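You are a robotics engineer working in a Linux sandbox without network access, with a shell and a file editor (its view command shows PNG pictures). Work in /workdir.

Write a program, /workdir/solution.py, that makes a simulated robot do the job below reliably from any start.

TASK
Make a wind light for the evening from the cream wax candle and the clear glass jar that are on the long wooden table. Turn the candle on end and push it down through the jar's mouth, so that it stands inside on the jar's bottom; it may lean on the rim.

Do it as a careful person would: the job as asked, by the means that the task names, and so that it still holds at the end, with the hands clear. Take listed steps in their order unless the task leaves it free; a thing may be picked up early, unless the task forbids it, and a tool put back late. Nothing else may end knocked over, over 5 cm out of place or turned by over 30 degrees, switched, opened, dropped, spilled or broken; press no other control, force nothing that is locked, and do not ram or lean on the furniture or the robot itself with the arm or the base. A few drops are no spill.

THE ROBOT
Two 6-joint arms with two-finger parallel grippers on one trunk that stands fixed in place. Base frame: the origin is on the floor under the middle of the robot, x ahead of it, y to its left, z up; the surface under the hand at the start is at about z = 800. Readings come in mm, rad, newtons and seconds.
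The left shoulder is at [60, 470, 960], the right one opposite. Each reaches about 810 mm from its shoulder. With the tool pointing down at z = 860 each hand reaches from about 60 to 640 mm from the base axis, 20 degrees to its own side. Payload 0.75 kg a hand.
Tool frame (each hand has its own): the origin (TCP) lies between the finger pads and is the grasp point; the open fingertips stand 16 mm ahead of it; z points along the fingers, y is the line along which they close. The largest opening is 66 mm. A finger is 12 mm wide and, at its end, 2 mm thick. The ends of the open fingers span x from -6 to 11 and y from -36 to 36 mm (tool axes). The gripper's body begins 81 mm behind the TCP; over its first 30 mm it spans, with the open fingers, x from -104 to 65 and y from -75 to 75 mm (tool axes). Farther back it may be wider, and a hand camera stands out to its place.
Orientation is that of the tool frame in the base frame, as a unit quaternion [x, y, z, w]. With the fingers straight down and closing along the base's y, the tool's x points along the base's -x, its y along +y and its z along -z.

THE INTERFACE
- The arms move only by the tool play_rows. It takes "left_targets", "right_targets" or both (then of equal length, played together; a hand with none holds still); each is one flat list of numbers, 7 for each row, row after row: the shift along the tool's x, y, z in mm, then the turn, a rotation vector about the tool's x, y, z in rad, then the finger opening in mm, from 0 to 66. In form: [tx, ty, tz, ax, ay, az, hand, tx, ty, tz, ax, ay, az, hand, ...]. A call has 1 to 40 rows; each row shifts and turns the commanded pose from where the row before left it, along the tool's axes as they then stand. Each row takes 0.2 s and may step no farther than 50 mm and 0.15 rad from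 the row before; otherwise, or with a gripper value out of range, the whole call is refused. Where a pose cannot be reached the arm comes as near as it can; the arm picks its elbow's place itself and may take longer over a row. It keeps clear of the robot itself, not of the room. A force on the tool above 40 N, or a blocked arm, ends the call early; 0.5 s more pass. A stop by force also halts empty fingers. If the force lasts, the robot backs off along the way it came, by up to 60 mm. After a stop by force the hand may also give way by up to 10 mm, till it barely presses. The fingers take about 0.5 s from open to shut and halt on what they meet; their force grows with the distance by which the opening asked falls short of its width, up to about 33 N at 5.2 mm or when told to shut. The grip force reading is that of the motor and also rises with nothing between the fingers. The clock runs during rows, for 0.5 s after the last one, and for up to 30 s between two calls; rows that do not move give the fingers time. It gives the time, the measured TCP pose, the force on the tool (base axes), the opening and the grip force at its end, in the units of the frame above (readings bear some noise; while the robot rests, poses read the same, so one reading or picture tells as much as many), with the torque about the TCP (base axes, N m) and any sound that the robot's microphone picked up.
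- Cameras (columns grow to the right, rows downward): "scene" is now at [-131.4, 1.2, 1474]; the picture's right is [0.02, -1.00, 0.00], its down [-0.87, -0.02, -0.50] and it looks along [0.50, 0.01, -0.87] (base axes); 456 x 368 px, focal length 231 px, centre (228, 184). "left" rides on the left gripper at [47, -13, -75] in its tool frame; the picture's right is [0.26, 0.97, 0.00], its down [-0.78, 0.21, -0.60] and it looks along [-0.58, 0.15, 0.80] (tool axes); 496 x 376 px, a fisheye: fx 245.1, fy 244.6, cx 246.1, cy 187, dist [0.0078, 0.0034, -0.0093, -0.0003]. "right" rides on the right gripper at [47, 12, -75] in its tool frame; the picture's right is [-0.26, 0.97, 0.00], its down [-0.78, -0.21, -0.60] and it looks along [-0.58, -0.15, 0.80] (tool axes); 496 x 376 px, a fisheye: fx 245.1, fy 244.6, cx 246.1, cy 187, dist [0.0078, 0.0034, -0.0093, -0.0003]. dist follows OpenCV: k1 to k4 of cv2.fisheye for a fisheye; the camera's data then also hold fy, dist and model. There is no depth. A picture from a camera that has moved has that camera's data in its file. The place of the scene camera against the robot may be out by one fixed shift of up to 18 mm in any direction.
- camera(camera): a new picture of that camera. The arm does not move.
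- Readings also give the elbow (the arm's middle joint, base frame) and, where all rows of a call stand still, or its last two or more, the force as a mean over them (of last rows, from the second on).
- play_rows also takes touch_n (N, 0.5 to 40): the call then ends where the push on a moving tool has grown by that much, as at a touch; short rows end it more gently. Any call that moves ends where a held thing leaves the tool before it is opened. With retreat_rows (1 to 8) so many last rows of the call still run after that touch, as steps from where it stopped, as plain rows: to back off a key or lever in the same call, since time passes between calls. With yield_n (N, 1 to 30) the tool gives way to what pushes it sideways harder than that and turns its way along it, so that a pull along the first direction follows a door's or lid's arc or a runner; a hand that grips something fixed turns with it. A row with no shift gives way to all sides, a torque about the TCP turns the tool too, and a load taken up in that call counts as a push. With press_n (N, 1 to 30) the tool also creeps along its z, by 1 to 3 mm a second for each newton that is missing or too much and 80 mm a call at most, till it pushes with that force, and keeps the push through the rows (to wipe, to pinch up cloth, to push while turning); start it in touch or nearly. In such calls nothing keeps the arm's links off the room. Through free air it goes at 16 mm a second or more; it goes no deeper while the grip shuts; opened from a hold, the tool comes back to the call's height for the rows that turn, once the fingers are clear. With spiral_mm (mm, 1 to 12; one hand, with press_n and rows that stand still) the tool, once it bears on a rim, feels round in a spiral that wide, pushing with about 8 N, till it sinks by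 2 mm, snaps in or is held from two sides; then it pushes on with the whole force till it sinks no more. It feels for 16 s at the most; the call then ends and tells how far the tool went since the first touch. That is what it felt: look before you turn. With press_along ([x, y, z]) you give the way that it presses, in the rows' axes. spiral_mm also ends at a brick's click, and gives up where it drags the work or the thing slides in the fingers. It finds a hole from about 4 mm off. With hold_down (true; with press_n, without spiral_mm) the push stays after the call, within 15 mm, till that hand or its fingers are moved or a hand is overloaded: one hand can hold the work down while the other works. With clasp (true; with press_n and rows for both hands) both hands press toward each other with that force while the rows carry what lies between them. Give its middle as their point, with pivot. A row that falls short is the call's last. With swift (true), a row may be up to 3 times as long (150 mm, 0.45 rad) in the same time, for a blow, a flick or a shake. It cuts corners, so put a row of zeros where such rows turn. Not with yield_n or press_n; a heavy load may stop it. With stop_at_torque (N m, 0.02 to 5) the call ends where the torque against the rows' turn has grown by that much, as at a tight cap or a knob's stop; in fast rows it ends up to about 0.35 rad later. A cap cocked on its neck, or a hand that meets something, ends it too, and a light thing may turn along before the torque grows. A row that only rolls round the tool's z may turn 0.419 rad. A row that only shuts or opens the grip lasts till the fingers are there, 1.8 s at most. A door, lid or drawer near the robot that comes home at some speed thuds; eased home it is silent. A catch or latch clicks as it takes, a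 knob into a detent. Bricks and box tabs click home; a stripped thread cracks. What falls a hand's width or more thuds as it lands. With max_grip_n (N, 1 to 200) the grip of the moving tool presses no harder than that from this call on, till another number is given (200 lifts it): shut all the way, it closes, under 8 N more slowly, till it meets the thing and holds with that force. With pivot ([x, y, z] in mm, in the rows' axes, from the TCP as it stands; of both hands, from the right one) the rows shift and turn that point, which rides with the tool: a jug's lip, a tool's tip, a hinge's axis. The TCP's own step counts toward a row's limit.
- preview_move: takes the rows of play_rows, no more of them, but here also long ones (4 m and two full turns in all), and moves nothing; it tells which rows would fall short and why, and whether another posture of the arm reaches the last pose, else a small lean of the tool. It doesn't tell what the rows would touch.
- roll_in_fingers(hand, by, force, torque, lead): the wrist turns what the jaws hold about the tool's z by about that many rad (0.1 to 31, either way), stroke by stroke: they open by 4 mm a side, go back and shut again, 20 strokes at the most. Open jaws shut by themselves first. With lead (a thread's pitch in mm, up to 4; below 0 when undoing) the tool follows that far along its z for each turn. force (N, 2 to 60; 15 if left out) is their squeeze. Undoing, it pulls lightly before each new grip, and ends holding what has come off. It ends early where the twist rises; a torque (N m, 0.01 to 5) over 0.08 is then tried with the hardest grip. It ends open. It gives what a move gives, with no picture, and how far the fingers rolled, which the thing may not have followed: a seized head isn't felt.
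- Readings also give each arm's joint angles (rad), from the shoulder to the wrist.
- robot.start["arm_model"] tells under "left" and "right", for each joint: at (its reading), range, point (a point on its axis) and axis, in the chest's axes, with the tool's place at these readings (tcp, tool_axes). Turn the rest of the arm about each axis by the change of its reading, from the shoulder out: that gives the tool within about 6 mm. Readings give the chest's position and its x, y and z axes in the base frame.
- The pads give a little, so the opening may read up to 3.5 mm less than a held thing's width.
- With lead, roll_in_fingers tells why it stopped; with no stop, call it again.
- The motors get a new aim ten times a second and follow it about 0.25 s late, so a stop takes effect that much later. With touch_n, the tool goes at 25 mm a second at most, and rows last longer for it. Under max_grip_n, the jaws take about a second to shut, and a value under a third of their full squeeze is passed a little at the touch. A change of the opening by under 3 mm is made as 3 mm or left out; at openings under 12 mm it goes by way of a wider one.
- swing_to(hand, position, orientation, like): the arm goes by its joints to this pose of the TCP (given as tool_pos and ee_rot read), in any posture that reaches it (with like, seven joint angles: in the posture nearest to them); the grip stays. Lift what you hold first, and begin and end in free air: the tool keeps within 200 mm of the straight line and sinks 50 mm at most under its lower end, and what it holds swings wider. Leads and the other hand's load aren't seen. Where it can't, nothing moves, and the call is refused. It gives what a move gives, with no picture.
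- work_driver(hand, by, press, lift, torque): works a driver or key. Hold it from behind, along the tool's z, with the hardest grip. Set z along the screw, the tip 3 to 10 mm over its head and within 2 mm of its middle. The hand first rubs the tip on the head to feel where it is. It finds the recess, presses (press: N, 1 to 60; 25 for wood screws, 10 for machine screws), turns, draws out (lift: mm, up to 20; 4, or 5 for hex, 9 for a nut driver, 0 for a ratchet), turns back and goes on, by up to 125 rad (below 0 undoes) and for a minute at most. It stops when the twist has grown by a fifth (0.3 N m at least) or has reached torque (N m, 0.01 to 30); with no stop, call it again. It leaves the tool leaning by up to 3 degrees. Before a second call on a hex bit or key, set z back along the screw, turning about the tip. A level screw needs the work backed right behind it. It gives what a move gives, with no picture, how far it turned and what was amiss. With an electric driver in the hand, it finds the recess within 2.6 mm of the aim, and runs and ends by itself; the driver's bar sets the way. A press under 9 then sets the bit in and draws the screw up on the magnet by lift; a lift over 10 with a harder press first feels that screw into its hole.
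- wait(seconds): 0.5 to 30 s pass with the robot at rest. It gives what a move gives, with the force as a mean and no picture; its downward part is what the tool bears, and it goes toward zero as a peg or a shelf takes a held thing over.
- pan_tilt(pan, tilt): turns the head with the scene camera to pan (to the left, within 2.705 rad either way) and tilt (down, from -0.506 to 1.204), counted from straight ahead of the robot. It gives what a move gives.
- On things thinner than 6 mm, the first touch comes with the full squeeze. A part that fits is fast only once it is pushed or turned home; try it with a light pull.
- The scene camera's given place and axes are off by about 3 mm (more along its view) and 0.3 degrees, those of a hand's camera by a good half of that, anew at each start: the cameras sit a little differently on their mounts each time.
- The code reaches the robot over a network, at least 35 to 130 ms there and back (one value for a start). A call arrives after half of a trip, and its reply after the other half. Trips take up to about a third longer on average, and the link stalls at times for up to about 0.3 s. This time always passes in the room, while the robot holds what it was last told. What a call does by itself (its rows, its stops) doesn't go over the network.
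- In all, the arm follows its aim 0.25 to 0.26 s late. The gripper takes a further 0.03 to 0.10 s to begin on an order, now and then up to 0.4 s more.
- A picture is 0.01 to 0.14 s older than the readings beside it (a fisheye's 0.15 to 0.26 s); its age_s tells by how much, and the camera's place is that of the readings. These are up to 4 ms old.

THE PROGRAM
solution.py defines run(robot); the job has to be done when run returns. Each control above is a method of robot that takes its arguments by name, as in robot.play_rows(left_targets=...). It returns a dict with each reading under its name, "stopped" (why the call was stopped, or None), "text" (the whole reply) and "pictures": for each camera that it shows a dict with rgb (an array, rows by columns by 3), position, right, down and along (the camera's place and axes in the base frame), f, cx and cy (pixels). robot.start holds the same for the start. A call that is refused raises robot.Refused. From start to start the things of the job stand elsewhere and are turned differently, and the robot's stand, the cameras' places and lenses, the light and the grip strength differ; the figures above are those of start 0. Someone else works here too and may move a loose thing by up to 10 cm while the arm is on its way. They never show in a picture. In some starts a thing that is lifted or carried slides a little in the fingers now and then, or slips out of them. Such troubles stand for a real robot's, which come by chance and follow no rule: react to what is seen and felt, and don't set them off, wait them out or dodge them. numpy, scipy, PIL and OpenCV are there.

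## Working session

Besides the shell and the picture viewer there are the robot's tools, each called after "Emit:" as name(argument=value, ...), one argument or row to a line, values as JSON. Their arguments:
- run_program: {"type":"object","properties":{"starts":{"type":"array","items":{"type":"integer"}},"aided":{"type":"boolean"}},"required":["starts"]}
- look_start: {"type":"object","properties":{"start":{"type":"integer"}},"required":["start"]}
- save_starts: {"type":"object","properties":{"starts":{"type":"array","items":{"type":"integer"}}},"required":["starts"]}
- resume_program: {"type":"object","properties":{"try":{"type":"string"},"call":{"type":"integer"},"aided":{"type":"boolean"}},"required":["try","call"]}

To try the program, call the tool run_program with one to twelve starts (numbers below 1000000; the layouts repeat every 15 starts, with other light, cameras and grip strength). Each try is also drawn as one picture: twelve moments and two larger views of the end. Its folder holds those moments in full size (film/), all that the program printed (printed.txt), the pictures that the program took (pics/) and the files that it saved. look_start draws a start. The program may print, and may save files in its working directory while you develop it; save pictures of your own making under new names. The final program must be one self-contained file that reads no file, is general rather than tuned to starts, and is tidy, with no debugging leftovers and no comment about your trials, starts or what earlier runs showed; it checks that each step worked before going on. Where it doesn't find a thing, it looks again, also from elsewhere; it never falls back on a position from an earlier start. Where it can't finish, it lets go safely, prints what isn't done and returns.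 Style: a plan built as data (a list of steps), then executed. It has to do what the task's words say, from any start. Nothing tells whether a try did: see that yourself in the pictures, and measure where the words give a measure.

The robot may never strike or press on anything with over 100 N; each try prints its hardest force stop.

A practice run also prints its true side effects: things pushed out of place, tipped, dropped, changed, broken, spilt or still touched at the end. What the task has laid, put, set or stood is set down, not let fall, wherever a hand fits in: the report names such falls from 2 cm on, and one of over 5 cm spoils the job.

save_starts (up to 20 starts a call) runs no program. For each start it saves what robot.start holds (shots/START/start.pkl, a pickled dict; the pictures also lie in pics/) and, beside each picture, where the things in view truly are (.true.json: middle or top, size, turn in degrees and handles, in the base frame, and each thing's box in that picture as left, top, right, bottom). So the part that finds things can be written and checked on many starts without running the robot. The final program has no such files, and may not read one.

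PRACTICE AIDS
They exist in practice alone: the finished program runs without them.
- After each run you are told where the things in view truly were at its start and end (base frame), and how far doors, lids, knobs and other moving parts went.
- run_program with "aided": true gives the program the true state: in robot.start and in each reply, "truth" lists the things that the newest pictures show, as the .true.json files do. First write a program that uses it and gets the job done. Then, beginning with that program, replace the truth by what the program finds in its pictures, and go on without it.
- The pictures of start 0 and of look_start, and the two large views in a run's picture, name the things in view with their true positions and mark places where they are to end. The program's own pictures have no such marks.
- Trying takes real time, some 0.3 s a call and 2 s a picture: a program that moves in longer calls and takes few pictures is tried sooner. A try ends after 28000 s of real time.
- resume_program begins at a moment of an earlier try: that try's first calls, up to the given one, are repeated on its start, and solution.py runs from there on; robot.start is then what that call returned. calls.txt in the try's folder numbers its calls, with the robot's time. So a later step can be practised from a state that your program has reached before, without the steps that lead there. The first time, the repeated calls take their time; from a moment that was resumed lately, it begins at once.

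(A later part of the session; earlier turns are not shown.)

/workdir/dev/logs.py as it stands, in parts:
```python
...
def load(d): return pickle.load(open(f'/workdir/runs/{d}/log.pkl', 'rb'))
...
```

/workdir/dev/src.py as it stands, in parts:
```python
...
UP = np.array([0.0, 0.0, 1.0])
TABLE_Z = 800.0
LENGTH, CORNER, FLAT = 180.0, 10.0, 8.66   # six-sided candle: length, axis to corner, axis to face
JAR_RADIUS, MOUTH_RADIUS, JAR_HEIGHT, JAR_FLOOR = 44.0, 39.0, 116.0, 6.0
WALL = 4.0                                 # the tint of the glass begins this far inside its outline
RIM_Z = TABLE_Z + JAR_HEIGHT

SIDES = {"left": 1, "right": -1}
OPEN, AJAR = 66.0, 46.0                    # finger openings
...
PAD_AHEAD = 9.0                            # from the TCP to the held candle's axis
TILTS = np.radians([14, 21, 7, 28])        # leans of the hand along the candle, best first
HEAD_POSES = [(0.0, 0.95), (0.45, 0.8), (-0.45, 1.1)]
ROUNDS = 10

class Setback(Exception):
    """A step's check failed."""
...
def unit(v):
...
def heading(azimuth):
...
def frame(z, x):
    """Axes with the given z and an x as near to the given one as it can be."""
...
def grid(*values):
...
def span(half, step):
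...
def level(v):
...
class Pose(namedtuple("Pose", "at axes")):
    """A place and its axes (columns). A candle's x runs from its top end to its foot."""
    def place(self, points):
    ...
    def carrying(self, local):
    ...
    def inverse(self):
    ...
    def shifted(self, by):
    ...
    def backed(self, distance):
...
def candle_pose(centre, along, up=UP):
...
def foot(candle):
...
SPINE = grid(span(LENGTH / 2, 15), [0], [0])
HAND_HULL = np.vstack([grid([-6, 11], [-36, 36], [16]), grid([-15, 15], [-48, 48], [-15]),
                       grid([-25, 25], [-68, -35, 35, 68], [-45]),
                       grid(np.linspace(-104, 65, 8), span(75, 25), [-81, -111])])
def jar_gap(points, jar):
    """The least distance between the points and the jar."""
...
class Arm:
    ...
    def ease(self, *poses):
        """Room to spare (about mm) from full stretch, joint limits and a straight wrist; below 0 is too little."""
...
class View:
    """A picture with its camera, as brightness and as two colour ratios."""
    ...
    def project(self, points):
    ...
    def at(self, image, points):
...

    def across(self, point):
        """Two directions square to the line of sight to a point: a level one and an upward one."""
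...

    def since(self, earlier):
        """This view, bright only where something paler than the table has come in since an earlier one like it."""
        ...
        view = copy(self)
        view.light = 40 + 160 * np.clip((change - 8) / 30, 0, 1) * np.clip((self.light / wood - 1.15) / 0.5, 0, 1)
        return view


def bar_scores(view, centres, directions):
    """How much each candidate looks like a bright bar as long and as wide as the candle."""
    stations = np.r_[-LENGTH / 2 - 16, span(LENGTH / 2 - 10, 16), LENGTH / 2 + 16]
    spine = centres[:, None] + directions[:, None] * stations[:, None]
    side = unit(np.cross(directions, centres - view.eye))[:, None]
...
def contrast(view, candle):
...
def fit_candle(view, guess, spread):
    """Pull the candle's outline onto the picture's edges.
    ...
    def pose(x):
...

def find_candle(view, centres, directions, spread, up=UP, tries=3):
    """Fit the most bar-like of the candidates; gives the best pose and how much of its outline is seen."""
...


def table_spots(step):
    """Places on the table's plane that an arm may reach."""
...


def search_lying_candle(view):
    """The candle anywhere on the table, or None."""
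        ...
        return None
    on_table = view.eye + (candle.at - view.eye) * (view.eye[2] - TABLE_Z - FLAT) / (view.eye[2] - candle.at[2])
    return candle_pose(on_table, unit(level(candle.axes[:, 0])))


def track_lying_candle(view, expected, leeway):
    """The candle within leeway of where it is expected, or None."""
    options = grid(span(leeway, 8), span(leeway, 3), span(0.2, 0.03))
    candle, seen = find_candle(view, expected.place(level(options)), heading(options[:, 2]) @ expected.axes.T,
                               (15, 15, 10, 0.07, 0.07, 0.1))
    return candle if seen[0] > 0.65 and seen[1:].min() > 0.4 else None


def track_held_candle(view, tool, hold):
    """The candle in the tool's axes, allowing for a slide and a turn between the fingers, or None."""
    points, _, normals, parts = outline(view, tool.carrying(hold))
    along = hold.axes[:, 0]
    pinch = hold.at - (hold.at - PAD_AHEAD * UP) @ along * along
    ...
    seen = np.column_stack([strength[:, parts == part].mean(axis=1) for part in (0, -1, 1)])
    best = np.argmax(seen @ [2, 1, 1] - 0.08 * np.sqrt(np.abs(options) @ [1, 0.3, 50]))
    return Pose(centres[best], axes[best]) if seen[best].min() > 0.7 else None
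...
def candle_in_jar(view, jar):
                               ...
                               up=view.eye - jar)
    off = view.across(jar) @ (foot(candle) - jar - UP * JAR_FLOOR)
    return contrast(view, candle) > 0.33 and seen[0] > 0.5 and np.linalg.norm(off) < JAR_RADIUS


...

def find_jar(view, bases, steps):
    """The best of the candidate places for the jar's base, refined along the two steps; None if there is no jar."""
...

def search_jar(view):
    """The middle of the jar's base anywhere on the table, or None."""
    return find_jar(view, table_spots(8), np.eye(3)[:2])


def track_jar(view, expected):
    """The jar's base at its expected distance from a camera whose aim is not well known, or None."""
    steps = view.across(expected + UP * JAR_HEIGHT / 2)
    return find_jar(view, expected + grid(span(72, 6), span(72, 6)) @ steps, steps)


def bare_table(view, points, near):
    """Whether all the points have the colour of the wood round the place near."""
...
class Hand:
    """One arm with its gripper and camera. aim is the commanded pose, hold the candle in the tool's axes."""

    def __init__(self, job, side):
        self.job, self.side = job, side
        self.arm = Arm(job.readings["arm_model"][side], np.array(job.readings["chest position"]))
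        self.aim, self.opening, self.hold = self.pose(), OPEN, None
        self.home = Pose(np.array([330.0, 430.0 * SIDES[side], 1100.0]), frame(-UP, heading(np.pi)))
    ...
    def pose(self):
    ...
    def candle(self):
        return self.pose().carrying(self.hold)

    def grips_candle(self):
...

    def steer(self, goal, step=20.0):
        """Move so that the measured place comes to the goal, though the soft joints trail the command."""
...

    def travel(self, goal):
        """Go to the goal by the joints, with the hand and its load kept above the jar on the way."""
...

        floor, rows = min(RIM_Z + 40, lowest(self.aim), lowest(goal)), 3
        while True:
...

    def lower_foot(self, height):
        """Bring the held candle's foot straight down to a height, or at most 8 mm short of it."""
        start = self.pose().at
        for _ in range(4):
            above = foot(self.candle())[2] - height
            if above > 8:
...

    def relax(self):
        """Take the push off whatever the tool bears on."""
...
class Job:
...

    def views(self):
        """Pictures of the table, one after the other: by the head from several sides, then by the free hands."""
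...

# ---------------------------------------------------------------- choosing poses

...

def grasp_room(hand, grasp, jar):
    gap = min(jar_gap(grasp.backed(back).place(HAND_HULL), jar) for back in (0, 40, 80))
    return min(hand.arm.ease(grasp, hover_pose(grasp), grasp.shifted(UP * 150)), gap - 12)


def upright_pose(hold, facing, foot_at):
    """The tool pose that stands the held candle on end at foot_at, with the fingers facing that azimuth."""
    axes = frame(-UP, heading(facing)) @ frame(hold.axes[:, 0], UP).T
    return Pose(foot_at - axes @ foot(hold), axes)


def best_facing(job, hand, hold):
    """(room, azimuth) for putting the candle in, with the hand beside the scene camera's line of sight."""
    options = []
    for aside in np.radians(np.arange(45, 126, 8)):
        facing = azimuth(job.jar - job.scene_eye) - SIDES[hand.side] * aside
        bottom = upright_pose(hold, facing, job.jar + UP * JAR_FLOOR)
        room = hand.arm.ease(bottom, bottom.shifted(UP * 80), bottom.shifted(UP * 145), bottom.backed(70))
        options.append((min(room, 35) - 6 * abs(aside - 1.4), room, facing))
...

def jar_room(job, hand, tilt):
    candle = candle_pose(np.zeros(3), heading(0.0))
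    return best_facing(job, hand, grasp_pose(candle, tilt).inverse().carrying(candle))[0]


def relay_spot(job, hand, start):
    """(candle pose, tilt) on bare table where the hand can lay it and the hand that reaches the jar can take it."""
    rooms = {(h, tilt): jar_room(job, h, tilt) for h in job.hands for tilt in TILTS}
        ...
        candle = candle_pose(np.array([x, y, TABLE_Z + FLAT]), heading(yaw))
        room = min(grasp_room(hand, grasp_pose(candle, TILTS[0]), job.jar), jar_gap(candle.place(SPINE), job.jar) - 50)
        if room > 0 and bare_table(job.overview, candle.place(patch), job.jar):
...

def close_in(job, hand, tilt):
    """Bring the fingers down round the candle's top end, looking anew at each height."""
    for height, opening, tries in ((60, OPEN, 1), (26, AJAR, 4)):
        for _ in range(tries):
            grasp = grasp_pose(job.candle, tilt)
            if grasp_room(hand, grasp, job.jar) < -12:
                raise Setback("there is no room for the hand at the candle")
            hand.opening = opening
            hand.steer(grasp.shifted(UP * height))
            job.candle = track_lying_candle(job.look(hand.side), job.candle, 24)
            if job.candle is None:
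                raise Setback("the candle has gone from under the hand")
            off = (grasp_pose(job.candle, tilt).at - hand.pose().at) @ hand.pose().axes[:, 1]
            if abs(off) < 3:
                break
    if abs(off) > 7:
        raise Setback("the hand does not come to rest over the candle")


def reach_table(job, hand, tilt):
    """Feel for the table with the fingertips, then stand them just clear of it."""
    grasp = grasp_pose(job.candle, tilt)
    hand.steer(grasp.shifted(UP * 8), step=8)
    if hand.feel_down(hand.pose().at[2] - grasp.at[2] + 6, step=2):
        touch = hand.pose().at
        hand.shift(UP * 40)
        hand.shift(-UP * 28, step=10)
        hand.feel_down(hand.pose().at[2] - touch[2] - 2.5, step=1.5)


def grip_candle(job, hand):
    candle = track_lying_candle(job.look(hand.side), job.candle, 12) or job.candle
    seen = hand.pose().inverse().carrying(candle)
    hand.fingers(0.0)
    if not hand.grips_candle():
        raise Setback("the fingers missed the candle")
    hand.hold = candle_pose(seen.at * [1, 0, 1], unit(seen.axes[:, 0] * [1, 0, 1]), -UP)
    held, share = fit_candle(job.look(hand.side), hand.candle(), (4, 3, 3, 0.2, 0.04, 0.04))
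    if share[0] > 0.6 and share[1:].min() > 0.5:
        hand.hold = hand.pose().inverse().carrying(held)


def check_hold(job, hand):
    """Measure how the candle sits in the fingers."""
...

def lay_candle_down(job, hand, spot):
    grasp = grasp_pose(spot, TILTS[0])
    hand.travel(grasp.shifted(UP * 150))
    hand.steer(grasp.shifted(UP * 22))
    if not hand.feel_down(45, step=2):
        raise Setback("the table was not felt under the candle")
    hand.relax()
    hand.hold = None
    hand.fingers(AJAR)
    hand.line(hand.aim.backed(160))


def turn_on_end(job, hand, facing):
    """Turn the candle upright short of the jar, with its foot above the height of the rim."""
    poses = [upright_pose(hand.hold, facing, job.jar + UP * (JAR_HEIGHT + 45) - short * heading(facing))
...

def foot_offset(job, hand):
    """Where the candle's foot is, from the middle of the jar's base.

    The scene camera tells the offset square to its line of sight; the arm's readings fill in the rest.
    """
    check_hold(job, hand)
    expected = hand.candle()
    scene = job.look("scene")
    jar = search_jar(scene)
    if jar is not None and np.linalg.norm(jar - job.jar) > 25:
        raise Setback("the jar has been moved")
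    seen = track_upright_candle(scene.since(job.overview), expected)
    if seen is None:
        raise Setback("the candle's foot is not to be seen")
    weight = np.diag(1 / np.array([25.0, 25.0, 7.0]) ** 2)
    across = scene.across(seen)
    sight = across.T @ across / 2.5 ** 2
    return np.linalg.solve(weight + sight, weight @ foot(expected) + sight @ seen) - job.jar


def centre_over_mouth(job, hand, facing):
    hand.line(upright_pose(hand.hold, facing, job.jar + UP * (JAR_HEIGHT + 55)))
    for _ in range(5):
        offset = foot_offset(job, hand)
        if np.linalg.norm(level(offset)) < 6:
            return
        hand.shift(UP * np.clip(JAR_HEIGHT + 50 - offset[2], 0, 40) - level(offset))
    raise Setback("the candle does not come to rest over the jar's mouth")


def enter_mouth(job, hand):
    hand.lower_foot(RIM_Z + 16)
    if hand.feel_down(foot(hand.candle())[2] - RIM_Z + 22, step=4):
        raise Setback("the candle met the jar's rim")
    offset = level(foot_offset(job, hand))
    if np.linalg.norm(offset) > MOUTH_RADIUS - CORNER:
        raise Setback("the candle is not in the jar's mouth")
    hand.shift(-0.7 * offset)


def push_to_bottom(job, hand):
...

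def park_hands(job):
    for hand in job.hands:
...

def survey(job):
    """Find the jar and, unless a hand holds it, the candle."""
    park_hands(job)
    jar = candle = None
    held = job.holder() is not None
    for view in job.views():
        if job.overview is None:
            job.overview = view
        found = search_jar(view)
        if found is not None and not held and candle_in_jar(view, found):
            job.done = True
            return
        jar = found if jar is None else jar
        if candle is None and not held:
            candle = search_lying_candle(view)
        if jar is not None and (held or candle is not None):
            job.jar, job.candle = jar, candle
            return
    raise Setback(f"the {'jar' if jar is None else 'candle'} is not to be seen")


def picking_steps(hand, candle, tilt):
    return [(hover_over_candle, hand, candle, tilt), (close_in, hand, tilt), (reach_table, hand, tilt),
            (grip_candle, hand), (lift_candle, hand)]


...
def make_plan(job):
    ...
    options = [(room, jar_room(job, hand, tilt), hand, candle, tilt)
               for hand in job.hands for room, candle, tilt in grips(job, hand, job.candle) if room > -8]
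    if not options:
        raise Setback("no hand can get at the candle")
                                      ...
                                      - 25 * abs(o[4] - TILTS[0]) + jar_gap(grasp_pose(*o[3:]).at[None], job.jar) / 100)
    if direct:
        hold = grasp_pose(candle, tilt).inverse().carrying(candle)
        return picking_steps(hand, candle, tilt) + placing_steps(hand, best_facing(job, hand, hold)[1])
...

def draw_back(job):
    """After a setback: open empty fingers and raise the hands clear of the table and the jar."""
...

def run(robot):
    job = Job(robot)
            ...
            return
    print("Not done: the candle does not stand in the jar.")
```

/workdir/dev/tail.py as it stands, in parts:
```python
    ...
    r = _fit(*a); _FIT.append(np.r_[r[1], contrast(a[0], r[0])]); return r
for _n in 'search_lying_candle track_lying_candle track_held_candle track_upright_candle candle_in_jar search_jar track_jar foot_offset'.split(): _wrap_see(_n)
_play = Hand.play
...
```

```bash
cd /workdir && for k in 0 1 3 8 9 10; do grep -B3 -A3 "## let_go" runs/009_start$k/out.txt | grep play | cut -c1-120; echo; done; cat > dev/t11.py <<'EOF'
import sys, pickle, time; sys.path.insert(0, '/workdir/dev')
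from show import *
import json, glob
rng = np.random.default_rng(0)
class R: pass
for k in range(15):
    r = R(); r.start = pickle.load(open(f'/workdir/shots/{k}/start.pkl', 'rb')); job = Job(r)
    tr = {t['name']: t for f in glob.glob(f'/workdir/shots/{k}/pics/*true.json') for t in (lambda j: j if isinstance(j, list) else j.get('things', j))(json.load(open(f)))}
    job.jar = np.array(tr['jar']['top']) - UP * 6; c = tr['wax candle']; job.scene_eye = np.array([-125., 0, 1480])
    rooms = {(h.side, t): jar_room(job, h, t) for h in job.hands for t in TILTS}
    bad = []; n = 0
    for i in range(40):
        d = heading(rng.uniform(0, 6.28)) * rng.uniform(40, 100) if i else 0
        cand = candle_pose(np.array(c['centre']) + d, heading(np.radians(c['yaw'] + (rng.normal() * 8 if i else 0))))
        if jar_gap(cand.place(SPINE), job.jar) < 15: continue
        n += 1
        best = max(room for h in job.hands for room, _, t in grips(job, h, cand))
        if best < -8: bad.append((int(best), int(jar_gap(cand.place(SPINE), job.jar)), cand.at[:2].round().tolist()))
    print(k, job.jar[:2], c['centre'][:2], 'jar room', {s: round(max(v for (h, t), v in rooms.items() if h == s)) for s in SIDES}, len(bad), '/', n, bad[:4])
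EOF
python dev/t11.py
```

```text
  play r 1 t 64.1 [419.5  62.8 958.3] lag [ 3.2  0.5 11.7] F [-1.4, -0.7, 7.3] w 18.6
  play r 1 t 64.8 [419.6  62.9 958.3] lag [ 3.5  0.6 15.7] F [2.0, 3.0, 9.8] w 18.6
  play r 1 t 66.0 [417.9  62.1 958.2] lag [ 1.8 -0.2 -0.1] F [-0.9, -2.2, -0.1] w 18.6
  play r 3 t 67.4 [417.7  62.  957.2] lag [ 1.6 -0.3 -1.1] F [0.7, 1.3, 1.8] w 65.9
  play r 10 t 70.0 [ 415.4   35.9 1073.3] lag [  2.1   2.3 -23.1] F [-1.1, 1.1, -8.3] w 65.9

  play l 1 t 93.8 [554.  271.9 955.9] lag [ 3.1 -0.8 10.7] F [2.5, -0.6, 9.2] w 18.5
  play l 1 t 94.6 [554.7 271.7 955.9] lag [ 4.1 -1.1 14.7] F [0.4, 0.4, 11.2] w 18.5
  play l 1 t 95.9 [553.1 271.6 955.7] lag [ 2.5 -1.2 -0.2] F [1.4, 0.8, -1.8] w 18.5
  play l 3 t 97.6 [552.2 271.6 953.1] lag [ 1.6 -1.2 -2.8] F [0.4, 0.6, -1.7] w 65.5
  play l 10 t 100.2 [ 536.1  295.6 1076.3] lag [  1.4  -1.3 -17.7] F [-0.2, -1.3, -7.4] w 65.5

  play r 1 t 129.9 [ 420.6 -141.5  958.4] lag [1.2 0.8 8.4] F [-0.6, 1.0, 9.5] w 18.6
  play r 1 t 130.7 [ 421.2 -141.5  958.3] lag [ 2.1  0.8 12.3] F [0.8, -0.3, 11.3] w 18.6
  play r 1 t 132.0 [ 420.1 -141.4  958.2] lag [ 1.   0.9 -0.1] F [3.3, 2.3, -3.0] w 18.6
  play r 3 t 134.1 [ 420.2 -141.5  958.5] lag [1.1 0.8 0.2] F [-0.4, -0.7, -0.6] w 65.7
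  play r 10 t 136.7 [ 403.8 -168.3 1079.2] lag [ -1.8   0.4 -13.6] F [-0.8, 0.2, -9.3] w 65.7

  play r 1 t 74.8 [266.1 191.1 948.4] lag [ 2.1  0.6 19.6] F [-4.9, -9.2, 8.4] w 18.8
  play r 1 t 75.7 [266.3 191.5 948.3] lag [ 2.4  1.2 23.5] F [0.6, 1.9, 9.7] w 18.8
  play r 2 t 77.2 [264.9 189.2 947.9] lag [ 1.  -1.1 -0.4] F [4.1, 4.5, -1.4] w 18.8
  play r 3 t 78.6 [265.5 188.7 946.8] lag [ 1.6 -1.6 -1.5] F [4.1, 6.8, -0.1] w 65.7
  play r 10 t 81.2 [ 266.8  163.9 1065.2] lag [ -0.4   1.9 -22.2] F [-0.7, 1.1, -8.3] w 65.7

  play r 1 t 69.1 [325.7  41.5 953.5] lag [ 3.4 -0.5 13.9] F [1.3, 1.7, 9.3] w 18.5
  play r 1 t 69.9 [325.6  41.5 953.4] lag [ 3.7 -0.1 17.8] F [1.6, 2.2, 10.3] w 18.5
  play r 1 t 71.1 [324.6  40.2 953.5] lag [ 2.7 -1.4  0.1] F [2.5, 3.1, -1.1] w 18.5
  play r 3 t 73.5 [323.9  40.1 953.1] lag [ 2.  -1.5 -0.3] F [-1.1, -1.9, -0.7] w 66.0
  play r 10 t 76.2 [ 322.4   13.8 1074.4] lag [ -0.2   1.3 -16.4] F [0.4, 1.3, -7.9] w 66.0

  play r 1 t 129.8 [469.5 104.8 968.3] lag [ 0.9  1.1 15.9] F [0.4, 2.5, 9.1] w 18.5
  play r 1 t 130.5 [469.6 104.9 968.2] lag [ 1.3  1.3 19.8] F [0.7, 2.3, 10.2] w 18.5
  play r 1 t 131.7 [468.9 103.9 968.6] lag [0.6 0.3 0.4] F [-0.6, -0.8, 1.6] w 18.5
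  play r 3 t 133.3 [468.3 103.6 966.7] lag [ 0.  -0.  -1.5] F [0.1, -0.6, 1.5] w 65.5
  play r 10 t 135.9 [ 465.6   78.5 1075.1] lag [  2.4   3.7 -29.4] F [0.5, 2.4, -8.2] w 65.5

0 [414.  71.] [295.0, -161.0] jar room {'left': 51, 'right': 44} 0 / 40 []
1 [561. 269.] [440.0, 45.0] jar room {'left': 60, 'right': -100} 4 / 40 [(-12, 69, [526.0, 69.0]), (-12, 47, [478.0, 130.0]), (-8, 42, [491.0, 107.0]), (-10, 54, [523.0, 84.0])]
2 [408.  77.] [360.0, -98.0] jar room {'left': 50, 'right': 43} 0 / 35 []
3 [ 424. -132.] [404.0, -271.0] jar room {'left': 27, 'right': 47} 3 / 37 [(-8, 22, [452.0, -193.0]), (-9, 54, [464.0, -222.0]), (-10, 21, [451.0, -191.0])]
4 [424.  26.] [497.0, -232.0] jar room {'left': 48, 'right': 51} 0 / 40 []
5 [346. -25.] [415.0, -250.0] jar room {'left': 46, 'right': 48} 0 / 40 []
6 [385. 110.] [356.0, -208.0] jar room {'left': 47, 'right': 38} 0 / 40 []
7 [483. 297.] [402.0, -138.0] jar room {'left': 51, 'right': -100} 0 / 40 []
8 [264. 203.] [294.0, -21.0] jar room {'left': 46, 'right': 26} 0 / 40 []
9 [320.  48.] [433.0, -160.0] jar room {'left': 46, 'right': 46} 0 / 40 []
10 [447. 115.] [428.0, -222.0] jar room {'left': 50, 'right': 27} 0 / 40 []
11 [317. -59.] [429.0, -307.0] jar room {'left': 47, 'right': 48} 0 / 40 []
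12 [303.  28.] [326.0, -200.0] jar room {'left': 49, 'right': 52} 0 / 40 []
13 [434. 200.] [418.0, -183.0] jar room {'left': 52, 'right': -2} 0 / 40 []
14 [472. 144.] [356.0, -213.0] jar room {'left': 49, 'right': 15} 0 / 40 []
```

```bash
cd /workdir && python - <<'EOF'
s = open('dev/src.py').read()
def swap(start, end, new):
    global s
    a = s.index(start); b = s.index(end, a)
    s = s[:a] + new + s[b:]
def rep(a, b):
    global s
    assert a in s, a
    s = s.replace(a, b, 1)

rep("TILTS = np.radians([14, 21, 7, 28])        #", "TILTS = np.radians([14, 21, 7, 28, 35])    #")
rep("ROUNDS = 10", "RUN_UP = 45.0                              # a move down this long takes up the play of the soft joints\nROUNDS = 12")

rep('''        view.light = 40 + 160 * np.clip((change - 8) / 30, 0, 1) * np.clip((self.light / wood - 1.15) / 0.5, 0, 1)
        return view
''', '''        view.light = 40 + 160 * np.clip((change - 8) / 30, 0, 1) * np.clip((self.light / wood - 1.15) / 0.5, 0, 1)
        return view

    def paint_out(self, candle):
        """Blacken the candle, so that its place counts as changed in any later view."""
        top, bottom = self.project(candle.place(SPINE[[0, -1]])).round().astype(int).tolist()
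        cv2.line(self.rgb, top, bottom, (0, 0, 0), 9)
''')

swap("def find_candle", "def table_spots", '''def clarity(seen):
    """From 0 to 1: how much of the candle's outline is seen, sides and ends counting alike."""
    return seen @ [0.5, 0.25, 0.25]


def find_candle(view, centres, directions, spread, up=UP, tries=3):
    """Fit the most bar-like of the candidates; gives the best pose and how much of its outline is seen."""
    scores = bar_scores(view, centres, directions)
    fits = []
    while len(fits) < tries and np.isfinite(scores.max()):
        k = scores.argmax()
        fits.append(fit_candle(view, candle_pose(centres[k], directions[k], up), spread))
        if fits[-1][1].min() > 0.85 and scores[k] > 0.3:
            break
        ends_apart = np.linalg.norm(centres - centres[k], axis=1) + \\
            LENGTH / 2 * np.linalg.norm(directions - directions[k], axis=1)
        scores[ends_apart < 14] = -np.inf
    return max(fits, key=lambda fit: clarity(fit[1]) + contrast(view, fit[0]))


''')
swap("def track_lying_candle", "def track_held_candle", '''def track_lying_candle(view, expected, leeway):
    """The candle within leeway of where it is expected, or None."""
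    candle, seen = fit_candle(view, expected, (5, 4, 4, 0.05, 0.03, 0.03))
    if clarity(seen) < 0.9:
        options = grid(span(leeway, 6), span(leeway, 3), span(0.2, 0.03))
        found = find_candle(view, expected.place(level(options)), heading(options[:, 2]) @ expected.axes.T,
                            (15, 15, 10, 0.07, 0.07, 0.1))
        candle, seen = found if clarity(found[1]) > clarity(seen) + 0.05 else (candle, seen)
    return candle if clarity(seen) > 0.68 else None


''')
rep("best = np.argmax(seen @ [2, 1, 1] - 0.08 * np.sqrt(", "best = np.argmax(clarity(seen) - 0.02 * np.sqrt(")
swap("def find_jar", "def bare_table", '''def search_jar(view):
    """The middle of the jar's base anywhere on the table, or None."""
    bases = table_spots(8)
    scores = jar_scores(view, bases, (7, 15))
    if scores.max() < 0.42:
        return None
    bases = bases[scores.argmax()] + grid(span(14, 1), span(14, 1), [0])
    scores = jar_scores(view, bases, (2.5, 5, 8))
    return np.average(bases, axis=0, weights=np.maximum(scores - 0.93 * scores.max(), 0) + 1e-9)


''')
rep('''    off = view.across(jar) @ (foot(candle) - jar - UP * JAR_FLOOR)
    return contrast(view, candle) > 0.33 and seen[0] > 0.5 and np.linalg.norm(off) < JAR_RADIUS
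''', '''    off = np.linalg.norm(level(view.on_plane(foot(candle), TABLE_Z + JAR_FLOOR) - jar))
    return contrast(view, candle) > 0.33 and seen[0] > 0.5 and off < JAR_RADIUS + 6
''')
rep('''    on_table = view.eye + (candle.at - view.eye) * (view.eye[2] - TABLE_Z - FLAT) / (view.eye[2] - candle.at[2])
    return candle_pose(on_table, unit(level(candle.axes[:, 0])))
''', '''    return candle_pose(view.on_plane(candle.at, TABLE_Z + FLAT), unit(level(candle.axes[:, 0])))
''')
rep('''    def across(self, point):''', '''    def on_plane(self, point, height):
        """Where the line of sight through a point comes to a height."""
        return self.eye + (point - self.eye) * (self.eye[2] - height) / (self.eye[2] - point[2])

    def across(self, point):''')

swap("    def steer(self", "    def travel", '''    def come_down(self, goal):
        """Arrive from above, so that the soft joints always trail the command the same way."""
        self.line(goal.shifted(UP * RUN_UP))
        self.line(goal, step=12)

    def steer(self, goal):
        """Come down so that the measured place, not the commanded one, is at the goal."""
        self.come_down(goal.shifted(self.aim.at - self.pose().at))

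''')
swap("    def lower_foot", "    def relax", '''    def lower_foot(self, height):
        """Bring the held candle's foot straight down to a height."""
        self.shift(UP * min(height - foot(self.candle())[2], 0), step=8)

''')
rep('''        floor, rows = min(RIM_Z + 40, lowest(self.aim), lowest(goal)), 3''', '''        floor, rows = min(CLEAR_Z, lowest(self.aim), lowest(goal)), 3''')
rep("RIM_Z = TABLE_Z + JAR_HEIGHT\n", "RIM_Z = TABLE_Z + JAR_HEIGHT\nCLEAR_Z = TABLE_Z + LENGTH + 30            # above the jar, even with the candle in it\n")
rep("""        return self.pose().carrying(self.hold)
""", """        return self.pose().carrying(self.hold).shifted(-UP * self.sag)
""")
rep("self.aim, self.opening, self.hold = self.pose(), OPEN, None", "self.aim, self.opening, self.hold, self.sag = self.pose(), OPEN, None, 0.0")
rep('''    """One arm with its gripper and camera. aim is the commanded pose, hold the candle in the tool's axes."""''',
    '''    """One arm with its gripper and camera.

    aim is the commanded pose, hold the candle in the tool's axes, and sag how much lower than
    the readings tell the candle has been felt to hang.
    """''')
swap("    def views(self):", "# ---------------------------------------------------------------- choosing poses", '''    def turn_head(self, pan, tilt):
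        self.call("pan_tilt", pan=pan, tilt=tilt)

    def views(self):
        """Pictures of the table, one after the other: by the head from several sides, then by the free hands."""
        for head_pose in HEAD_POSES:
            self.turn_head(*head_pose)
            view = self.look("scene")
            if head_pose != HEAD_POSES[0]:
                self.turn_head(*HEAD_POSES[0])
            yield view
        for hand in self.hands:
            if hand.hold is None:
                outward = heading(SIDES[hand.side] * 2.3)
                hand.travel(Pose(np.array([300.0, 220.0 * SIDES[hand.side], 1120.0]),
                                 frame(-UP - 0.2 * outward, outward)))
                view = self.look(hand.side)
                hand.park()
                yield view


''')
rep("bottom.shifted(UP * 80), bottom.shifted(UP * 145), bottom.backed(70))", "bottom.shifted(UP * 80), bottom.shifted(UP * 180))")
rep('"""(candle pose, tilt) on bare table where', '"""A candle pose on bare table where')

swap("def close_in", "def check_hold", '''def close_in(job, hand, tilt):
    """Bring the fingers down round the candle's top end, looking anew at each height."""
    for height, opening, tries in ((62, OPEN, 1), (28, AJAR, 4)):
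        for _ in range(tries):
            grasp = grasp_pose(job.candle, tilt)
            if grasp_room(hand, grasp, job.jar) < -12:
                raise Setback("there is no room for the hand at the candle")
            hand.opening = opening
            hand.steer(grasp.shifted(UP * height))
            job.candle = track_lying_candle(job.look(hand.side), job.candle, 24)
            if job.candle is None:
                raise Setback("the candle has gone from under the hand")
            off = grasp_pose(job.candle, tilt).at - hand.pose().at
            if np.linalg.norm(level(off)) < 5:
                break
    if np.linalg.norm(level(off)) > 8:
        raise Setback("the hand does not come to rest over the candle")


def reach_table(job, hand, tilt):
    """Feel for the table with the fingertips, then stand them just clear of it."""
    grasp = grasp_pose(job.candle, tilt)
    hand.shift(grasp.at + UP * 8 - hand.pose().at, step=8)
    if hand.feel_down(hand.pose().at[2] - grasp.at[2] + 6, step=2):
        touch = hand.pose().at[2]
        hand.come_down(hand.aim.shifted(UP * 11))
        hand.feel_down(hand.pose().at[2] - touch - 2.5, step=1.5)


def grip_candle(job, hand, tilt):
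    candle = track_lying_candle(job.look(hand.side), job.candle, 12)
    if candle is None or np.linalg.norm(grasp_pose(candle, tilt).at - hand.pose().at) > 13:
        raise Setback("the candle is not between the fingers")
    hand.fingers(0.0)
    if not hand.grips_candle():
        raise Setback("the fingers missed the candle")
    seen = hand.pose().inverse().carrying(candle)
    hand.hold, hand.sag = candle_pose(seen.at * [1, 0, 1], unit(seen.axes[:, 0] * [1, 0, 1]), -UP), 0.0
    held, share = fit_candle(job.look(hand.side), hand.candle(), (4, 3, 3, 0.2, 0.04, 0.04))
    if clarity(share) > 0.7:
        hand.hold = hand.pose().inverse().carrying(held)


''')
rep("(grip_candle, hand), (lift", "(grip_candle, hand, tilt), (lift")
swap("def lay_candle_down", "def turn_on_end", '''def lay_candle_down(job, hand, spot):
    grasp = spot.carrying(candle_pose(hand.hold.at, hand.hold.axes[:, 0], -UP).inverse())
    hand.travel(grasp.shifted(UP * 150))
    hand.shift(-UP * RUN_UP)
    hand.steer(grasp.shifted(UP * 22))
    if not hand.feel_down(45, step=2):
        raise Setback("the table was not felt under the candle")
    hand.relax()
    hand.hold = None
    hand.fingers(AJAR)
    hand.line(hand.aim.backed(160))


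''')
swap("def foot_offset", "def park_hands", '''def foot_offset(job, hand):
    """Where the candle's foot is, from the middle of the jar's base.

    The scene camera tells the offset square to its line of sight; the arm's readings fill in the rest.
    """
    check_hold(job, hand)
    expected = hand.candle()
    scene = job.look("scene")
    jar = search_jar(scene)
    if jar is not None and np.linalg.norm(jar - job.jar) > 12:
        raise Setback("the jar has been moved")
    seen = track_upright_candle(scene.since(job.overview), expected)
    if seen is None:
        raise Setback("the candle's foot is not to be seen")
    weight = np.diag(1 / np.array([25.0, 25.0, 7.0]) ** 2)
    across = scene.across(seen)
    sight = across.T @ across / 2.5 ** 2
    return np.linalg.solve(weight + sight, weight @ foot(expected) + sight @ seen) - job.jar


def centre_over_mouth(job, hand, facing):
    over = UP * (JAR_HEIGHT + 32)
    hand.come_down(upright_pose(hand.hold, facing, job.jar + over + UP * hand.sag))
    for _ in range(5):
        offset = foot_offset(job, hand)
        if np.linalg.norm(level(offset)) < 4:
            return
        hand.come_down(hand.aim.shifted(over - offset))
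    if np.linalg.norm(level(offset)) > 9:
        raise Setback("the candle does not come to rest over the jar's mouth")


def enter_mouth(job, hand):
    hand.lower_foot(RIM_Z + 18)
    if hand.feel_down(foot(hand.candle())[2] - RIM_Z + 26, step=4):
        hand.sag += foot(hand.candle())[2] - RIM_Z
        raise Setback("the candle met the jar's rim")
    offset = level(foot_offset(job, hand))
    if np.linalg.norm(offset) > MOUTH_RADIUS - CORNER:
        raise Setback("the candle is not in the jar's mouth")
    hand.shift(-0.6 * offset - UP * 25, step=8)


def push_to_bottom(job, hand):
    floor = TABLE_Z + JAR_FLOOR
    hand.lower_foot(floor + 24)
    if not hand.feel_down(foot(hand.candle())[2] - floor + 26, step=4):
        raise Setback("the jar's bottom was not felt")
    check_hold(job, hand)
    if foot(hand.candle())[2] > floor + 24:
        raise Setback("the candle stopped short of the jar's bottom")


def let_go(job, hand):
    hand.relax()
    hand.hold = None
    hand.fingers(OPEN)
    hand.line(hand.aim.backed(30).shifted(UP * 150), step=15)


def check_wind_light(job):
    survey(job)
    if not job.done:
        raise Setback("the candle does not stand in the jar")


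''')
swap("def survey", "def picking_steps", '''def survey(job):
    """Find the jar and, unless a hand holds it, the candle; note it if the candle stands in the jar."""
    park_hands(job)
    jar = candle = overview = None
    held = job.holder() is not None
    for view in job.views():
        overview = overview or view
        found = search_jar(view)
        jar = found if jar is None else jar
        if not held and job.overview is not None and jar is not None:
            job.done = candle_in_jar(view.since(job.overview) if view is overview else view, jar)
            if job.done:
                return
        if not held and candle is None:
            candle = search_lying_candle(view)
        if jar is not None and (held or candle is not None):
            job.jar, job.candle = jar, candle
            if not held:
                job.overview = overview
                overview.paint_out(candle)
            return
    raise Setback(f"the {'jar' if jar is None else 'candle'} is not to be seen")


''')
rep("if room > -8]\n    if not options", "if room > -10]\n    if not options")
swap("def run(robot)", "    print(\"Not done", '''def give_up(job):
    """Lay down a candle that is still held and clear the hands away."""
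    draw_back(job)
    hand = job.holder()
    if hand is not None:
        lay_candle_down(job, hand, relay_spot(job, hand, hand.candle().at))
    park_hands(job)


def run(robot):
    job = Job(robot)
    for _ in range(ROUNDS):
        try:
            draw_back(job)
            survey(job)
            for step, *arguments in make_plan(job):
                step(job, *arguments)
        except Setback as setback:
            print(f"Setback: {setback}.")
        if job.done:
            print("The candle stands in the jar.")
            return
    try:
        give_up(job)
    except Setback as setback:
        print(f"The hands could not be cleared away: {setback}.")
''')
open('dev/src.py', 'w').write(s)
t = open('dev/tail.py').read()
t = t.replace(" search_jar track_jar ", " search_jar ")
open('dev/tail.py', 'w').write(t)
EOF
sed -i 's/if best < -8/if best < -10/' dev/t11.py; python dev/t11.py | grep -v " 0 / "
cat > dev/t12.py <<'EOF'
# replay logged pictures through the current trackers
import sys, glob, os; sys.path.insert(0, '/workdir/dev')
from show import *
np.set_printoptions(precision=1, suppress=True, linewidth=200)
cnt = 0
for d in sorted(x for p in sys.argv[1:] for x in glob.glob(f'runs/{p}_*')):
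    log = logs.load(os.path.basename(d)); b = None
    for n, (tag, rep) in enumerate(log):
        for nm, a, r in rep.get('seen', []):
            v = View(list(rep['pictures'].values())[0])
            if nm == 'search_lying_candle' and r is not None: b = v; b.paint_out(Pose(*r))
            if nm == 'track_lying_candle':
                c = track_lying_candle(v, Pose(*a[0]), a[1]); cnt += 1
                diff = None if c is None or r is None else c.place(np.array([-58., 0, 0])) - Pose(*r).place(np.array([-58., 0, 0]))
                if (c is None) != (r is None) or diff is not None and np.linalg.norm(diff) > 3: print(d[5:], n, tag, 'old', r and r[0], 'new', c and c.at, diff)
            if nm == 'candle_in_jar' and b is not None:
                x = candle_in_jar(v.since(b), a[0]); y = candle_in_jar(v, a[0])
                if x != r or y != r: print(d[5:], n, tag, 'in jar old', r, 'since', x, 'raw', y)
print(cnt)
EOF
python dev/t12.py 004 009
```

```text
1 [561. 269.] [440.0, 45.0] jar room {'left': 59, 'right': -100} 1 / 40 [(-12, 47, [478.0, 130.0])]
3 [ 424. -132.] [404.0, -271.0] jar room {'left': 28, 'right': 51} 1 / 37 [(-10, 21, [451.0, -191.0])]
004_start0 6 hover_over_candle old [ 287.7 -169.1  814.1] new [ 287.8 -166.3  809.7] [ 0.1  2.8 -6. ]
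004_start0 24 hover_over_candle old [ 278.7 -167.3  814.4] new [ 278.8 -164.3  809.9] [ 0.1  2.9 -6.2]
004_start14 17 grip_candle old None new [ 356.4 -214.9  810.1] None
004_start14 51 grip_candle old None new [ 356.  -215.   809.9] None
004_start14 69 grip_candle old None new [ 356.2 -214.8  809.9] None
004_start14 183 grip_candle old None new [ 336.2 -208.8  810.1] None
004_start3 16 hover_over_candle old [ 347.5 -308.9  815.1] new [ 349.5 -308.   810. ] [ 1.9  0.8 -7.3]
004_start3 33 hover_over_candle old [ 348.1 -308.7  815.2] new [ 350.2 -307.8  810.1] [ 2.   0.8 -7.2]
004_start3 50 hover_over_candle old [ 347.3 -308.9  815.7] new [ 349.7 -308.   809.9] [ 2.3  0.9 -8.5]
004_start3 67 hover_over_candle old [ 347.1 -308.7  815.2] new [ 349.3 -307.8  809.7] [ 2.1  0.7 -7.7]
004_start3 84 hover_over_candle old [ 347.8 -308.9  815.8] new [ 350.  -308.   810.4] [ 2.1  0.8 -7.7]
004_start3 101 hover_over_candle old [ 347.3 -307.9  815.2] new [ 349.4 -307.   809.9] [ 2.   0.8 -7.5]
004_start3 118 hover_over_candle old [ 347.3 -308.7  816. ] new [ 349.7 -307.6  809.9] [ 2.3  0.9 -8.5]
004_start3 135 hover_over_candle old [ 347.5 -308.8  815. ] new [ 349.7 -307.9  809.9] [ 2.   0.8 -7.4]
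004_start3 152 hover_over_candle old [ 347.2 -309.   816. ] new [ 349.6 -308.   810.1] [ 2.3  0.9 -8.5]
009_start0 6 hover_over_candle old [ 287.8 -168.5  813.4] new [ 287.9 -166.3  809.7] [ 0.1  2.2 -5. ]
009_start1 37 grip_candle old None new [383.6  74.8 810. ] None
009_start1 83 check_wind_light in jar old True since True raw False
009_start10 55 grip_candle old None new [ 415.9 -233.2  806.9] None
009_start2 6 hover_over_candle old [ 362.  -103.   816.1] new [ 363.4 -100.4  811.6] [ 1.4  2.5 -6.2]
009_start3 38 hover_over_candle old [ 369.  -291.3  816. ] new [ 371.3 -290.4  810.3] [ 2.2  0.8 -8. ]
009_start3 48 hover_over_candle old [ 379.8 -388.4  816.1] new [ 381.9 -387.2  810.9] [ 1.9  1.  -7.5]
009_start3 50 close_in old None new [ 382.3 -387.1  813.6] None
009_start3 56 hover_over_candle old [ 379.7 -388.1  816.7] new [ 381.8 -386.9  811.2] [ 2.1  1.1 -7.7]
009_start3 58 close_in old None new [ 382.2 -387.5  814.9] None
009_start3 64 hover_over_candle old [ 379.7 -388.5  817.4] new [ 382.  -387.2  811.4] [ 2.2  1.1 -8.5]
009_start3 126 check_wind_light in jar old True since True raw False
009_start4 6 hover_over_candle old [ 495.4 -237.2  821.3] new [ 497.4 -234.   815.9] [ 2.   3.1 -7.2]
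009_start5 59 check_wind_light in jar old True since True raw False
180
```

```bash
cd /workdir && python - <<'EOF'
s = open('dev/src.py').read()
def swap(start, end, new):
    global s
    a = s.index(start); b = s.index(end, a)
    s = s[:a] + new + s[b:]
def rep(a, b):
    global s
    assert a in s, a
    s = s.replace(a, b, 1)
swap("def grasp_room", "def upright_pose", '''def grasp_room(hand, grasp, jar):
    """Room to spare (about mm) at a grasp and on the way to it, from the jar and the arm's limits."""
    way = grasp, grasp.backed(50), grasp.backed(100), hover_pose(grasp)
    gap = min(jar_gap(pose.place(HAND_HULL), jar) for pose in way)
    return min(hand.arm.ease(grasp, hover_pose(grasp), grasp.shifted(UP * 150)), gap - 12)


def planned_hold(tilt):
    """The candle in the tool's axes after a grasp with this lean."""
    candle = candle_pose(np.zeros(3), heading(0.0))
    return grasp_pose(candle, tilt).inverse().carrying(candle)


def laying_pose(hold, spot):
    return spot.carrying(candle_pose(hold.at, hold.axes[:, 0], -UP).inverse())


''')
swap("def jar_room", "def relay_spot", '''def jar_room(job, hand, tilt):
    return best_facing(job, hand, planned_hold(tilt))[0]


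''')
rep("def relay_spot(job, hand, start):", "def relay_spot(job, hand, hold, start):")
rep("grasp_room(hand, grasp_pose(candle, TILTS[0]), job.jar), jar_gap", "grasp_room(hand, laying_pose(hold, candle), job.jar), jar_gap")
rep("grasp = spot.carrying(candle_pose(hand.hold.at, hand.hold.axes[:, 0], -UP).inverse())", "grasp = laying_pose(hand.hold, spot)")
s = s.replace("relay_spot(job, hand, hand.candle().at)", "relay_spot(job, hand, hand.hold, hand.candle().at)")
swap("    if direct:\n", "def draw_back", '''    hold = planned_hold(tilt)
    if direct:
        return picking_steps(hand, candle, tilt) + placing_steps(hand, best_facing(job, hand, hold)[1])
    return picking_steps(hand, candle, tilt) + [(lay_candle_down, hand, relay_spot(job, hand, hold, candle.at))]


''')
swap("def survey", "def picking_steps", '''def survey(job):
    """Find the jar and, unless a hand holds it, the candle; note it if the candle stands in the jar."""
    park_hands(job)
    jar = candle = overview = None
    held = job.holder() is not None
    for view in job.views():
        overview = overview or view
        found = search_jar(view)
        if not held and job.jar is not None:
            job.done = candle_in_jar(view.since(job.overview) if view is overview else view,
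                                     job.jar if found is None else found)
            if job.done:
                return
        jar = found if jar is None else jar
        if not held and candle is None:
            candle = search_lying_candle(view)
        if jar is not None and candle is not None and \\
                np.linalg.norm(level(candle.place(SPINE) - jar), axis=1).min() < MOUTH_RADIUS - CORNER:
            candle = None   # what reaches into the jar does not lie on the table
        if jar is not None and (held or candle is not None):
            job.jar, job.candle = jar, candle
            if not held:
                job.overview = overview
                overview.paint_out(candle)
            return
    raise Setback(f"the {'jar' if jar is None else 'candle'} is not to be seen")


''')
open('dev/src.py', 'w').write(s)
import sys, glob, os; sys.path.insert(0, 'dev')
import logs, numpy as np
for d in sorted(glob.glob('runs/009_*')):
    log = logs.load(os.path.basename(d)); out = []
    for tag, rep_ in log:
        for nm, a, r in rep_.get('seen', []):
            if nm == 'search_jar':
                if tag == 'survey': j = r
                else: out.append(None if r is None else round(float(np.linalg.norm(r - j)), 1))
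    print(d, out)
EOF
cat dev/src.py dev/tail.py > solution.py
```

```text
runs/009_start0 [0.7, 0.6, 2.7]
runs/009_start1 [0.5, 0.2, 0.3, 1.0]
runs/009_start10 [0.3, 0.9, 0.7, 1.8]
runs/009_start11 [0.6, 0.5, 2.3, 2.5]
runs/009_start2 [0.7, 0.5, 1.5, 2.4]
runs/009_start3 [0.4, 0.6, 0.1, 3.4]
runs/009_start4 [0.8, 0.5, 0.9, 1.0]
runs/009_start5 [0.3, 0.2, 1.3, 2.8]
runs/009_start6 [3.1, 2.2, 2.3, 3.8]
runs/009_start7 [0.8, 0.8, 0.8, 1.5]
runs/009_start8 [0.3, 2.2, 2.2, 8.7]
runs/009_start9 [0.5, 0.5, 2.2, 1.7]
```

Emit:
run_program(
  starts=[12,13,14,15,16,17,18,19,3,7,10,8],
  aided=true,
)

```text
start 12: the program ran to its end; ended at 110 s after 87 calls; force stops 0; side effects: none; picture: runs/010_start12/film.png
truly, at the start (base frame, mm): wax candle middle [326.0, -200.0, 809.0], turned 133.0 degrees; jar top [303.0, 28.0, 806.0], turned -49.0 degrees; preserving jar middle [303.0, 28.0, 858.0], turned -49.0 degrees; quilted pot pad middle [690.0, -165.0, 807.0]
truly, at the end (base frame, mm): wax candle middle [305.0, 31.0, 896.0], turned -74.0 degrees; jar top [303.0, 28.0, 806.0], turned -49.0 degrees
['close_in: the candle has gone from under the hand'] The candle stands in the jar.

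start 13: the program ran to its end; ended at 112 s after 86 calls; force stops 0; side effects: none; picture: runs/010_start13/film.png
truly, at the start (base frame, mm): wax candle middle [418.0, -183.0, 809.0], turned -89.0 degrees; jar top [434.0, 200.0, 806.0], turned -155.0 degrees; preserving jar middle [434.0, 200.0, 858.0], turned -155.0 degrees
truly, at the end (base frame, mm): wax candle middle [442.0, 198.0, 896.0], turned -74.0 degrees; jar top [434.0, 200.0, 806.0], turned -155.0 degrees; preserving jar middle [434.0, 200.0, 858.0], turned -155.0 degrees
['close_in: the candle has gone from under the hand'] The candle stands in the jar.

start 14: the program ran to its end; ended at 136 s after 119 calls; force stops 0; side effects: none; picture: runs/010_start14/film.png
truly, at the start (base frame, mm): wax candle middle [356.0, -213.0, 809.0], turned -106.0 degrees; jar top [472.0, 144.0, 806.0], turned -155.0 degrees; preserving jar middle [472.0, 144.0, 858.0], turned -155.0 degrees; quilted pot pad middle [690.0, -165.0, 807.0]
truly, at the end (base frame, mm): wax candle middle [470.0, 147.0, 896.0], turned -151.0 degrees; jar top [472.0, 144.0, 806.0], turned -155.0 degrees; preserving jar middle [472.0, 144.0, 858.0], turned -155.0 degrees
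[] The candle stands in the jar.

start 15: the program ran to its end; ended at 82 s after 70 calls; force stops 0; side effects: none; picture: runs/010_start15/film.png
truly, at the start (base frame, mm): wax candle middle [295.0, -161.0, 809.0], turned 92.0 degrees; jar top [414.0, 71.0, 806.0], turned 177.0 degrees; preserving jar middle [414.0, 71.0, 858.0], turned 177.0 degrees; quilted pot pad middle [690.0, -215.0, 807.0]
truly, at the end (base frame, mm): wax candle middle [422.0, 73.0, 896.0], turned -124.0 degrees; jar top [414.0, 71.0, 806.0], turned 177.0 degrees; preserving jar middle [414.0, 71.0, 858.0], turned 177.0 degrees
[] The candle stands in the jar.

start 16: the program ran to its end; ended at 91 s after 79 calls; force stops 0; side effects: none; picture: runs/010_start16/film.png
truly, at the start (base frame, mm): wax candle middle [440.0, 45.0, 809.0], turned 79.0 degrees; jar top [561.0, 269.0, 806.0], turned -159.0 degrees; preserving jar middle [561.0, 269.0, 858.0], turned -159.0 degrees
truly, at the end (base frame, mm): wax candle middle [562.0, 269.0, 896.0], turned 95.0 degrees; jar top [561.0, 269.0, 806.0], turned -159.0 degrees; preserving jar middle [561.0, 269.0, 858.0], turned -159.0 degrees
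[] The candle stands in the jar.

start 17: the program ran to its end; ended at 98 s after 85 calls; force stops 0; side effects: none; picture: runs/010_start17/film.png
truly, at the start (base frame, mm): wax candle middle [360.0, -98.0, 809.0], turned -116.0 degrees; jar top [408.0, 77.0, 806.0], turned 56.0 degrees; preserving jar middle [408.0, 77.0, 858.0], turned 56.0 degrees
truly, at the end (base frame, mm): wax candle middle [414.0, 79.0, 896.0], turned -115.0 degrees; jar top [408.0, 77.0, 806.0], turned 56.0 degrees; preserving jar middle [408.0, 77.0, 858.0], turned 56.0 degrees
['close_in: the candle has gone from under the hand'] The candle stands in the jar.

start 18: the program ran to its end; ended at 121 s after 107 calls; force stops 0; side effects: none; picture: runs/010_start18/film.png
truly, at the start (base frame, mm): wax candle middle [404.0, -271.0, 809.0], turned 26.0 degrees; jar top [424.0, -132.0, 806.0], turned 97.0 degrees; preserving jar middle [424.0, -132.0, 858.0], turned 97.0 degrees
truly, at the end (base frame, mm): wax candle middle [428.0, -132.0, 896.0], turned -62.0 degrees; jar top [424.0, -132.0, 806.0], turned 97.0 degrees; preserving jar middle [424.0, -132.0, 858.0], turned 97.0 degrees
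['lift_candle: the candle slipped out of the fingers'] The candle stands in the jar.

start 19: the program ran to its end; ended at 91 s after 78 calls; force stops 0; side effects: none; picture: runs/010_start19/film.png
truly, at the start (base frame, mm): wax candle middle [497.0, -232.0, 809.0], turned 63.0 degrees; jar top [424.0, 26.0, 806.0], turned -58.0 degrees; preserving jar middle [424.0, 26.0, 858.0], turned -58.0 degrees
truly, at the end (base frame, mm): wax candle middle [436.0, 28.0, 896.0], turned -22.0 degrees; jar top [424.0, 26.0, 806.0], turned -58.0 degrees
[] The candle stands in the jar.

start 3: the program ran to its end; ended at 149 s after 132 calls; force stops 0; side effects: none; picture: runs/010_start3/film.png
truly, at the start (base frame, mm): wax candle middle [404.0, -271.0, 809.0], turned 26.0 degrees; jar top [424.0, -132.0, 806.0], turned 97.0 degrees; preserving jar middle [424.0, -132.0, 858.0], turned 97.0 degrees
truly, at the end (base frame, mm): wax candle middle [421.0, -134.0, 896.0], turned 122.0 degrees; jar top [424.0, -132.0, 806.0], turned 96.0 degrees; preserving jar middle [424.0, -132.0, 858.0], turned 96.0 degrees
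['lift_candle: the candle slipped out of the fingers', 'lift_candle: the candle slipped out of the fingers'] The candle stands in the jar.

start 7: the program ran to its end; ended at 267 s after 178 calls; force stops 0; side effects: none; picture: runs/010_start7/film.png
truly, at the start (base frame, mm): wax candle middle [402.0, -138.0, 809.0], turned -113.0 degrees; jar top [483.0, 297.0, 806.0], turned -92.0 degrees; preserving jar middle [483.0, 297.0, 858.0], turned -92.0 degrees; quilted pot pad middle [690.0, -165.0, 807.0]
truly, at the end (base frame, mm): wax candle middle [483.0, 277.0, 895.0], turned 73.0 degrees; jar top [483.0, 297.0, 806.0], turned -92.0 degrees; preserving jar middle [483.0, 297.0, 858.0], turned -92.0 degrees
['check_wind_light: the candle does not stand in the jar', 'hover_over_candle: the candle is not where it was seen', 'hover_over_candle: the candle is not where it was seen', 'hover_over_candle: the candle is not where it was seen', 'hover_over_candle: the candle is not where it was seen', 'hover_over_candle: the candle is not where it was seen', 'hover_over_candle: the candle is not where it was seen', 'hover_over_candle: the candle is not where it was seen', 'hover_over_candle: the candle is not where it was seen', 'hover_over_candle: the candle is not where it was seen', 'hover_over_candle: the candle is not where it was seen'] Not done: the candle does not stand in the jar.

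start 10: the program ran to its end; ended at 82 s after 76 calls; force stops 0; side effects: none; picture: runs/010_start10/film.png
truly, at the start (base frame, mm): wax candle middle [428.0, -222.0, 809.0], turned 156.0 degrees; jar top [447.0, 115.0, 806.0], turned -164.0 degrees; preserving jar middle [447.0, 115.0, 858.0], turned -164.0 degrees; quilted pot pad middle [690.0, -165.0, 807.0]
truly, at the end (base frame, mm): wax candle middle [459.0, 124.0, 896.0], turned -124.0 degrees; jar top [447.0, 115.0, 806.0], turned -164.0 degrees; preserving jar middle [447.0, 115.0, 858.0], turned -164.0 degrees
[] The candle stands in the jar.

start 8: the program ran to its end; ended at 90 s after 77 calls; force stops 0; side effects: none; picture: runs/010_start8/film.png
truly, at the start (base frame, mm): wax candle middle [294.0, -21.0, 809.0], turned 58.0 degrees; jar top [264.0, 203.0, 806.0], turned -100.0 degrees; preserving jar middle [264.0, 203.0, 858.0], turned -100.0 degrees; quilted pot pad middle [690.0, -165.0, 807.0]
truly, at the end (base frame, mm): wax candle middle [268.0, 202.0, 896.0], turned -59.0 degrees; jar top [264.0, 203.0, 806.0], turned -100.0 degrees; preserving jar middle [264.0, 203.0, 858.0], turned -100.0 degrees
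[] The candle stands in the jar.
```

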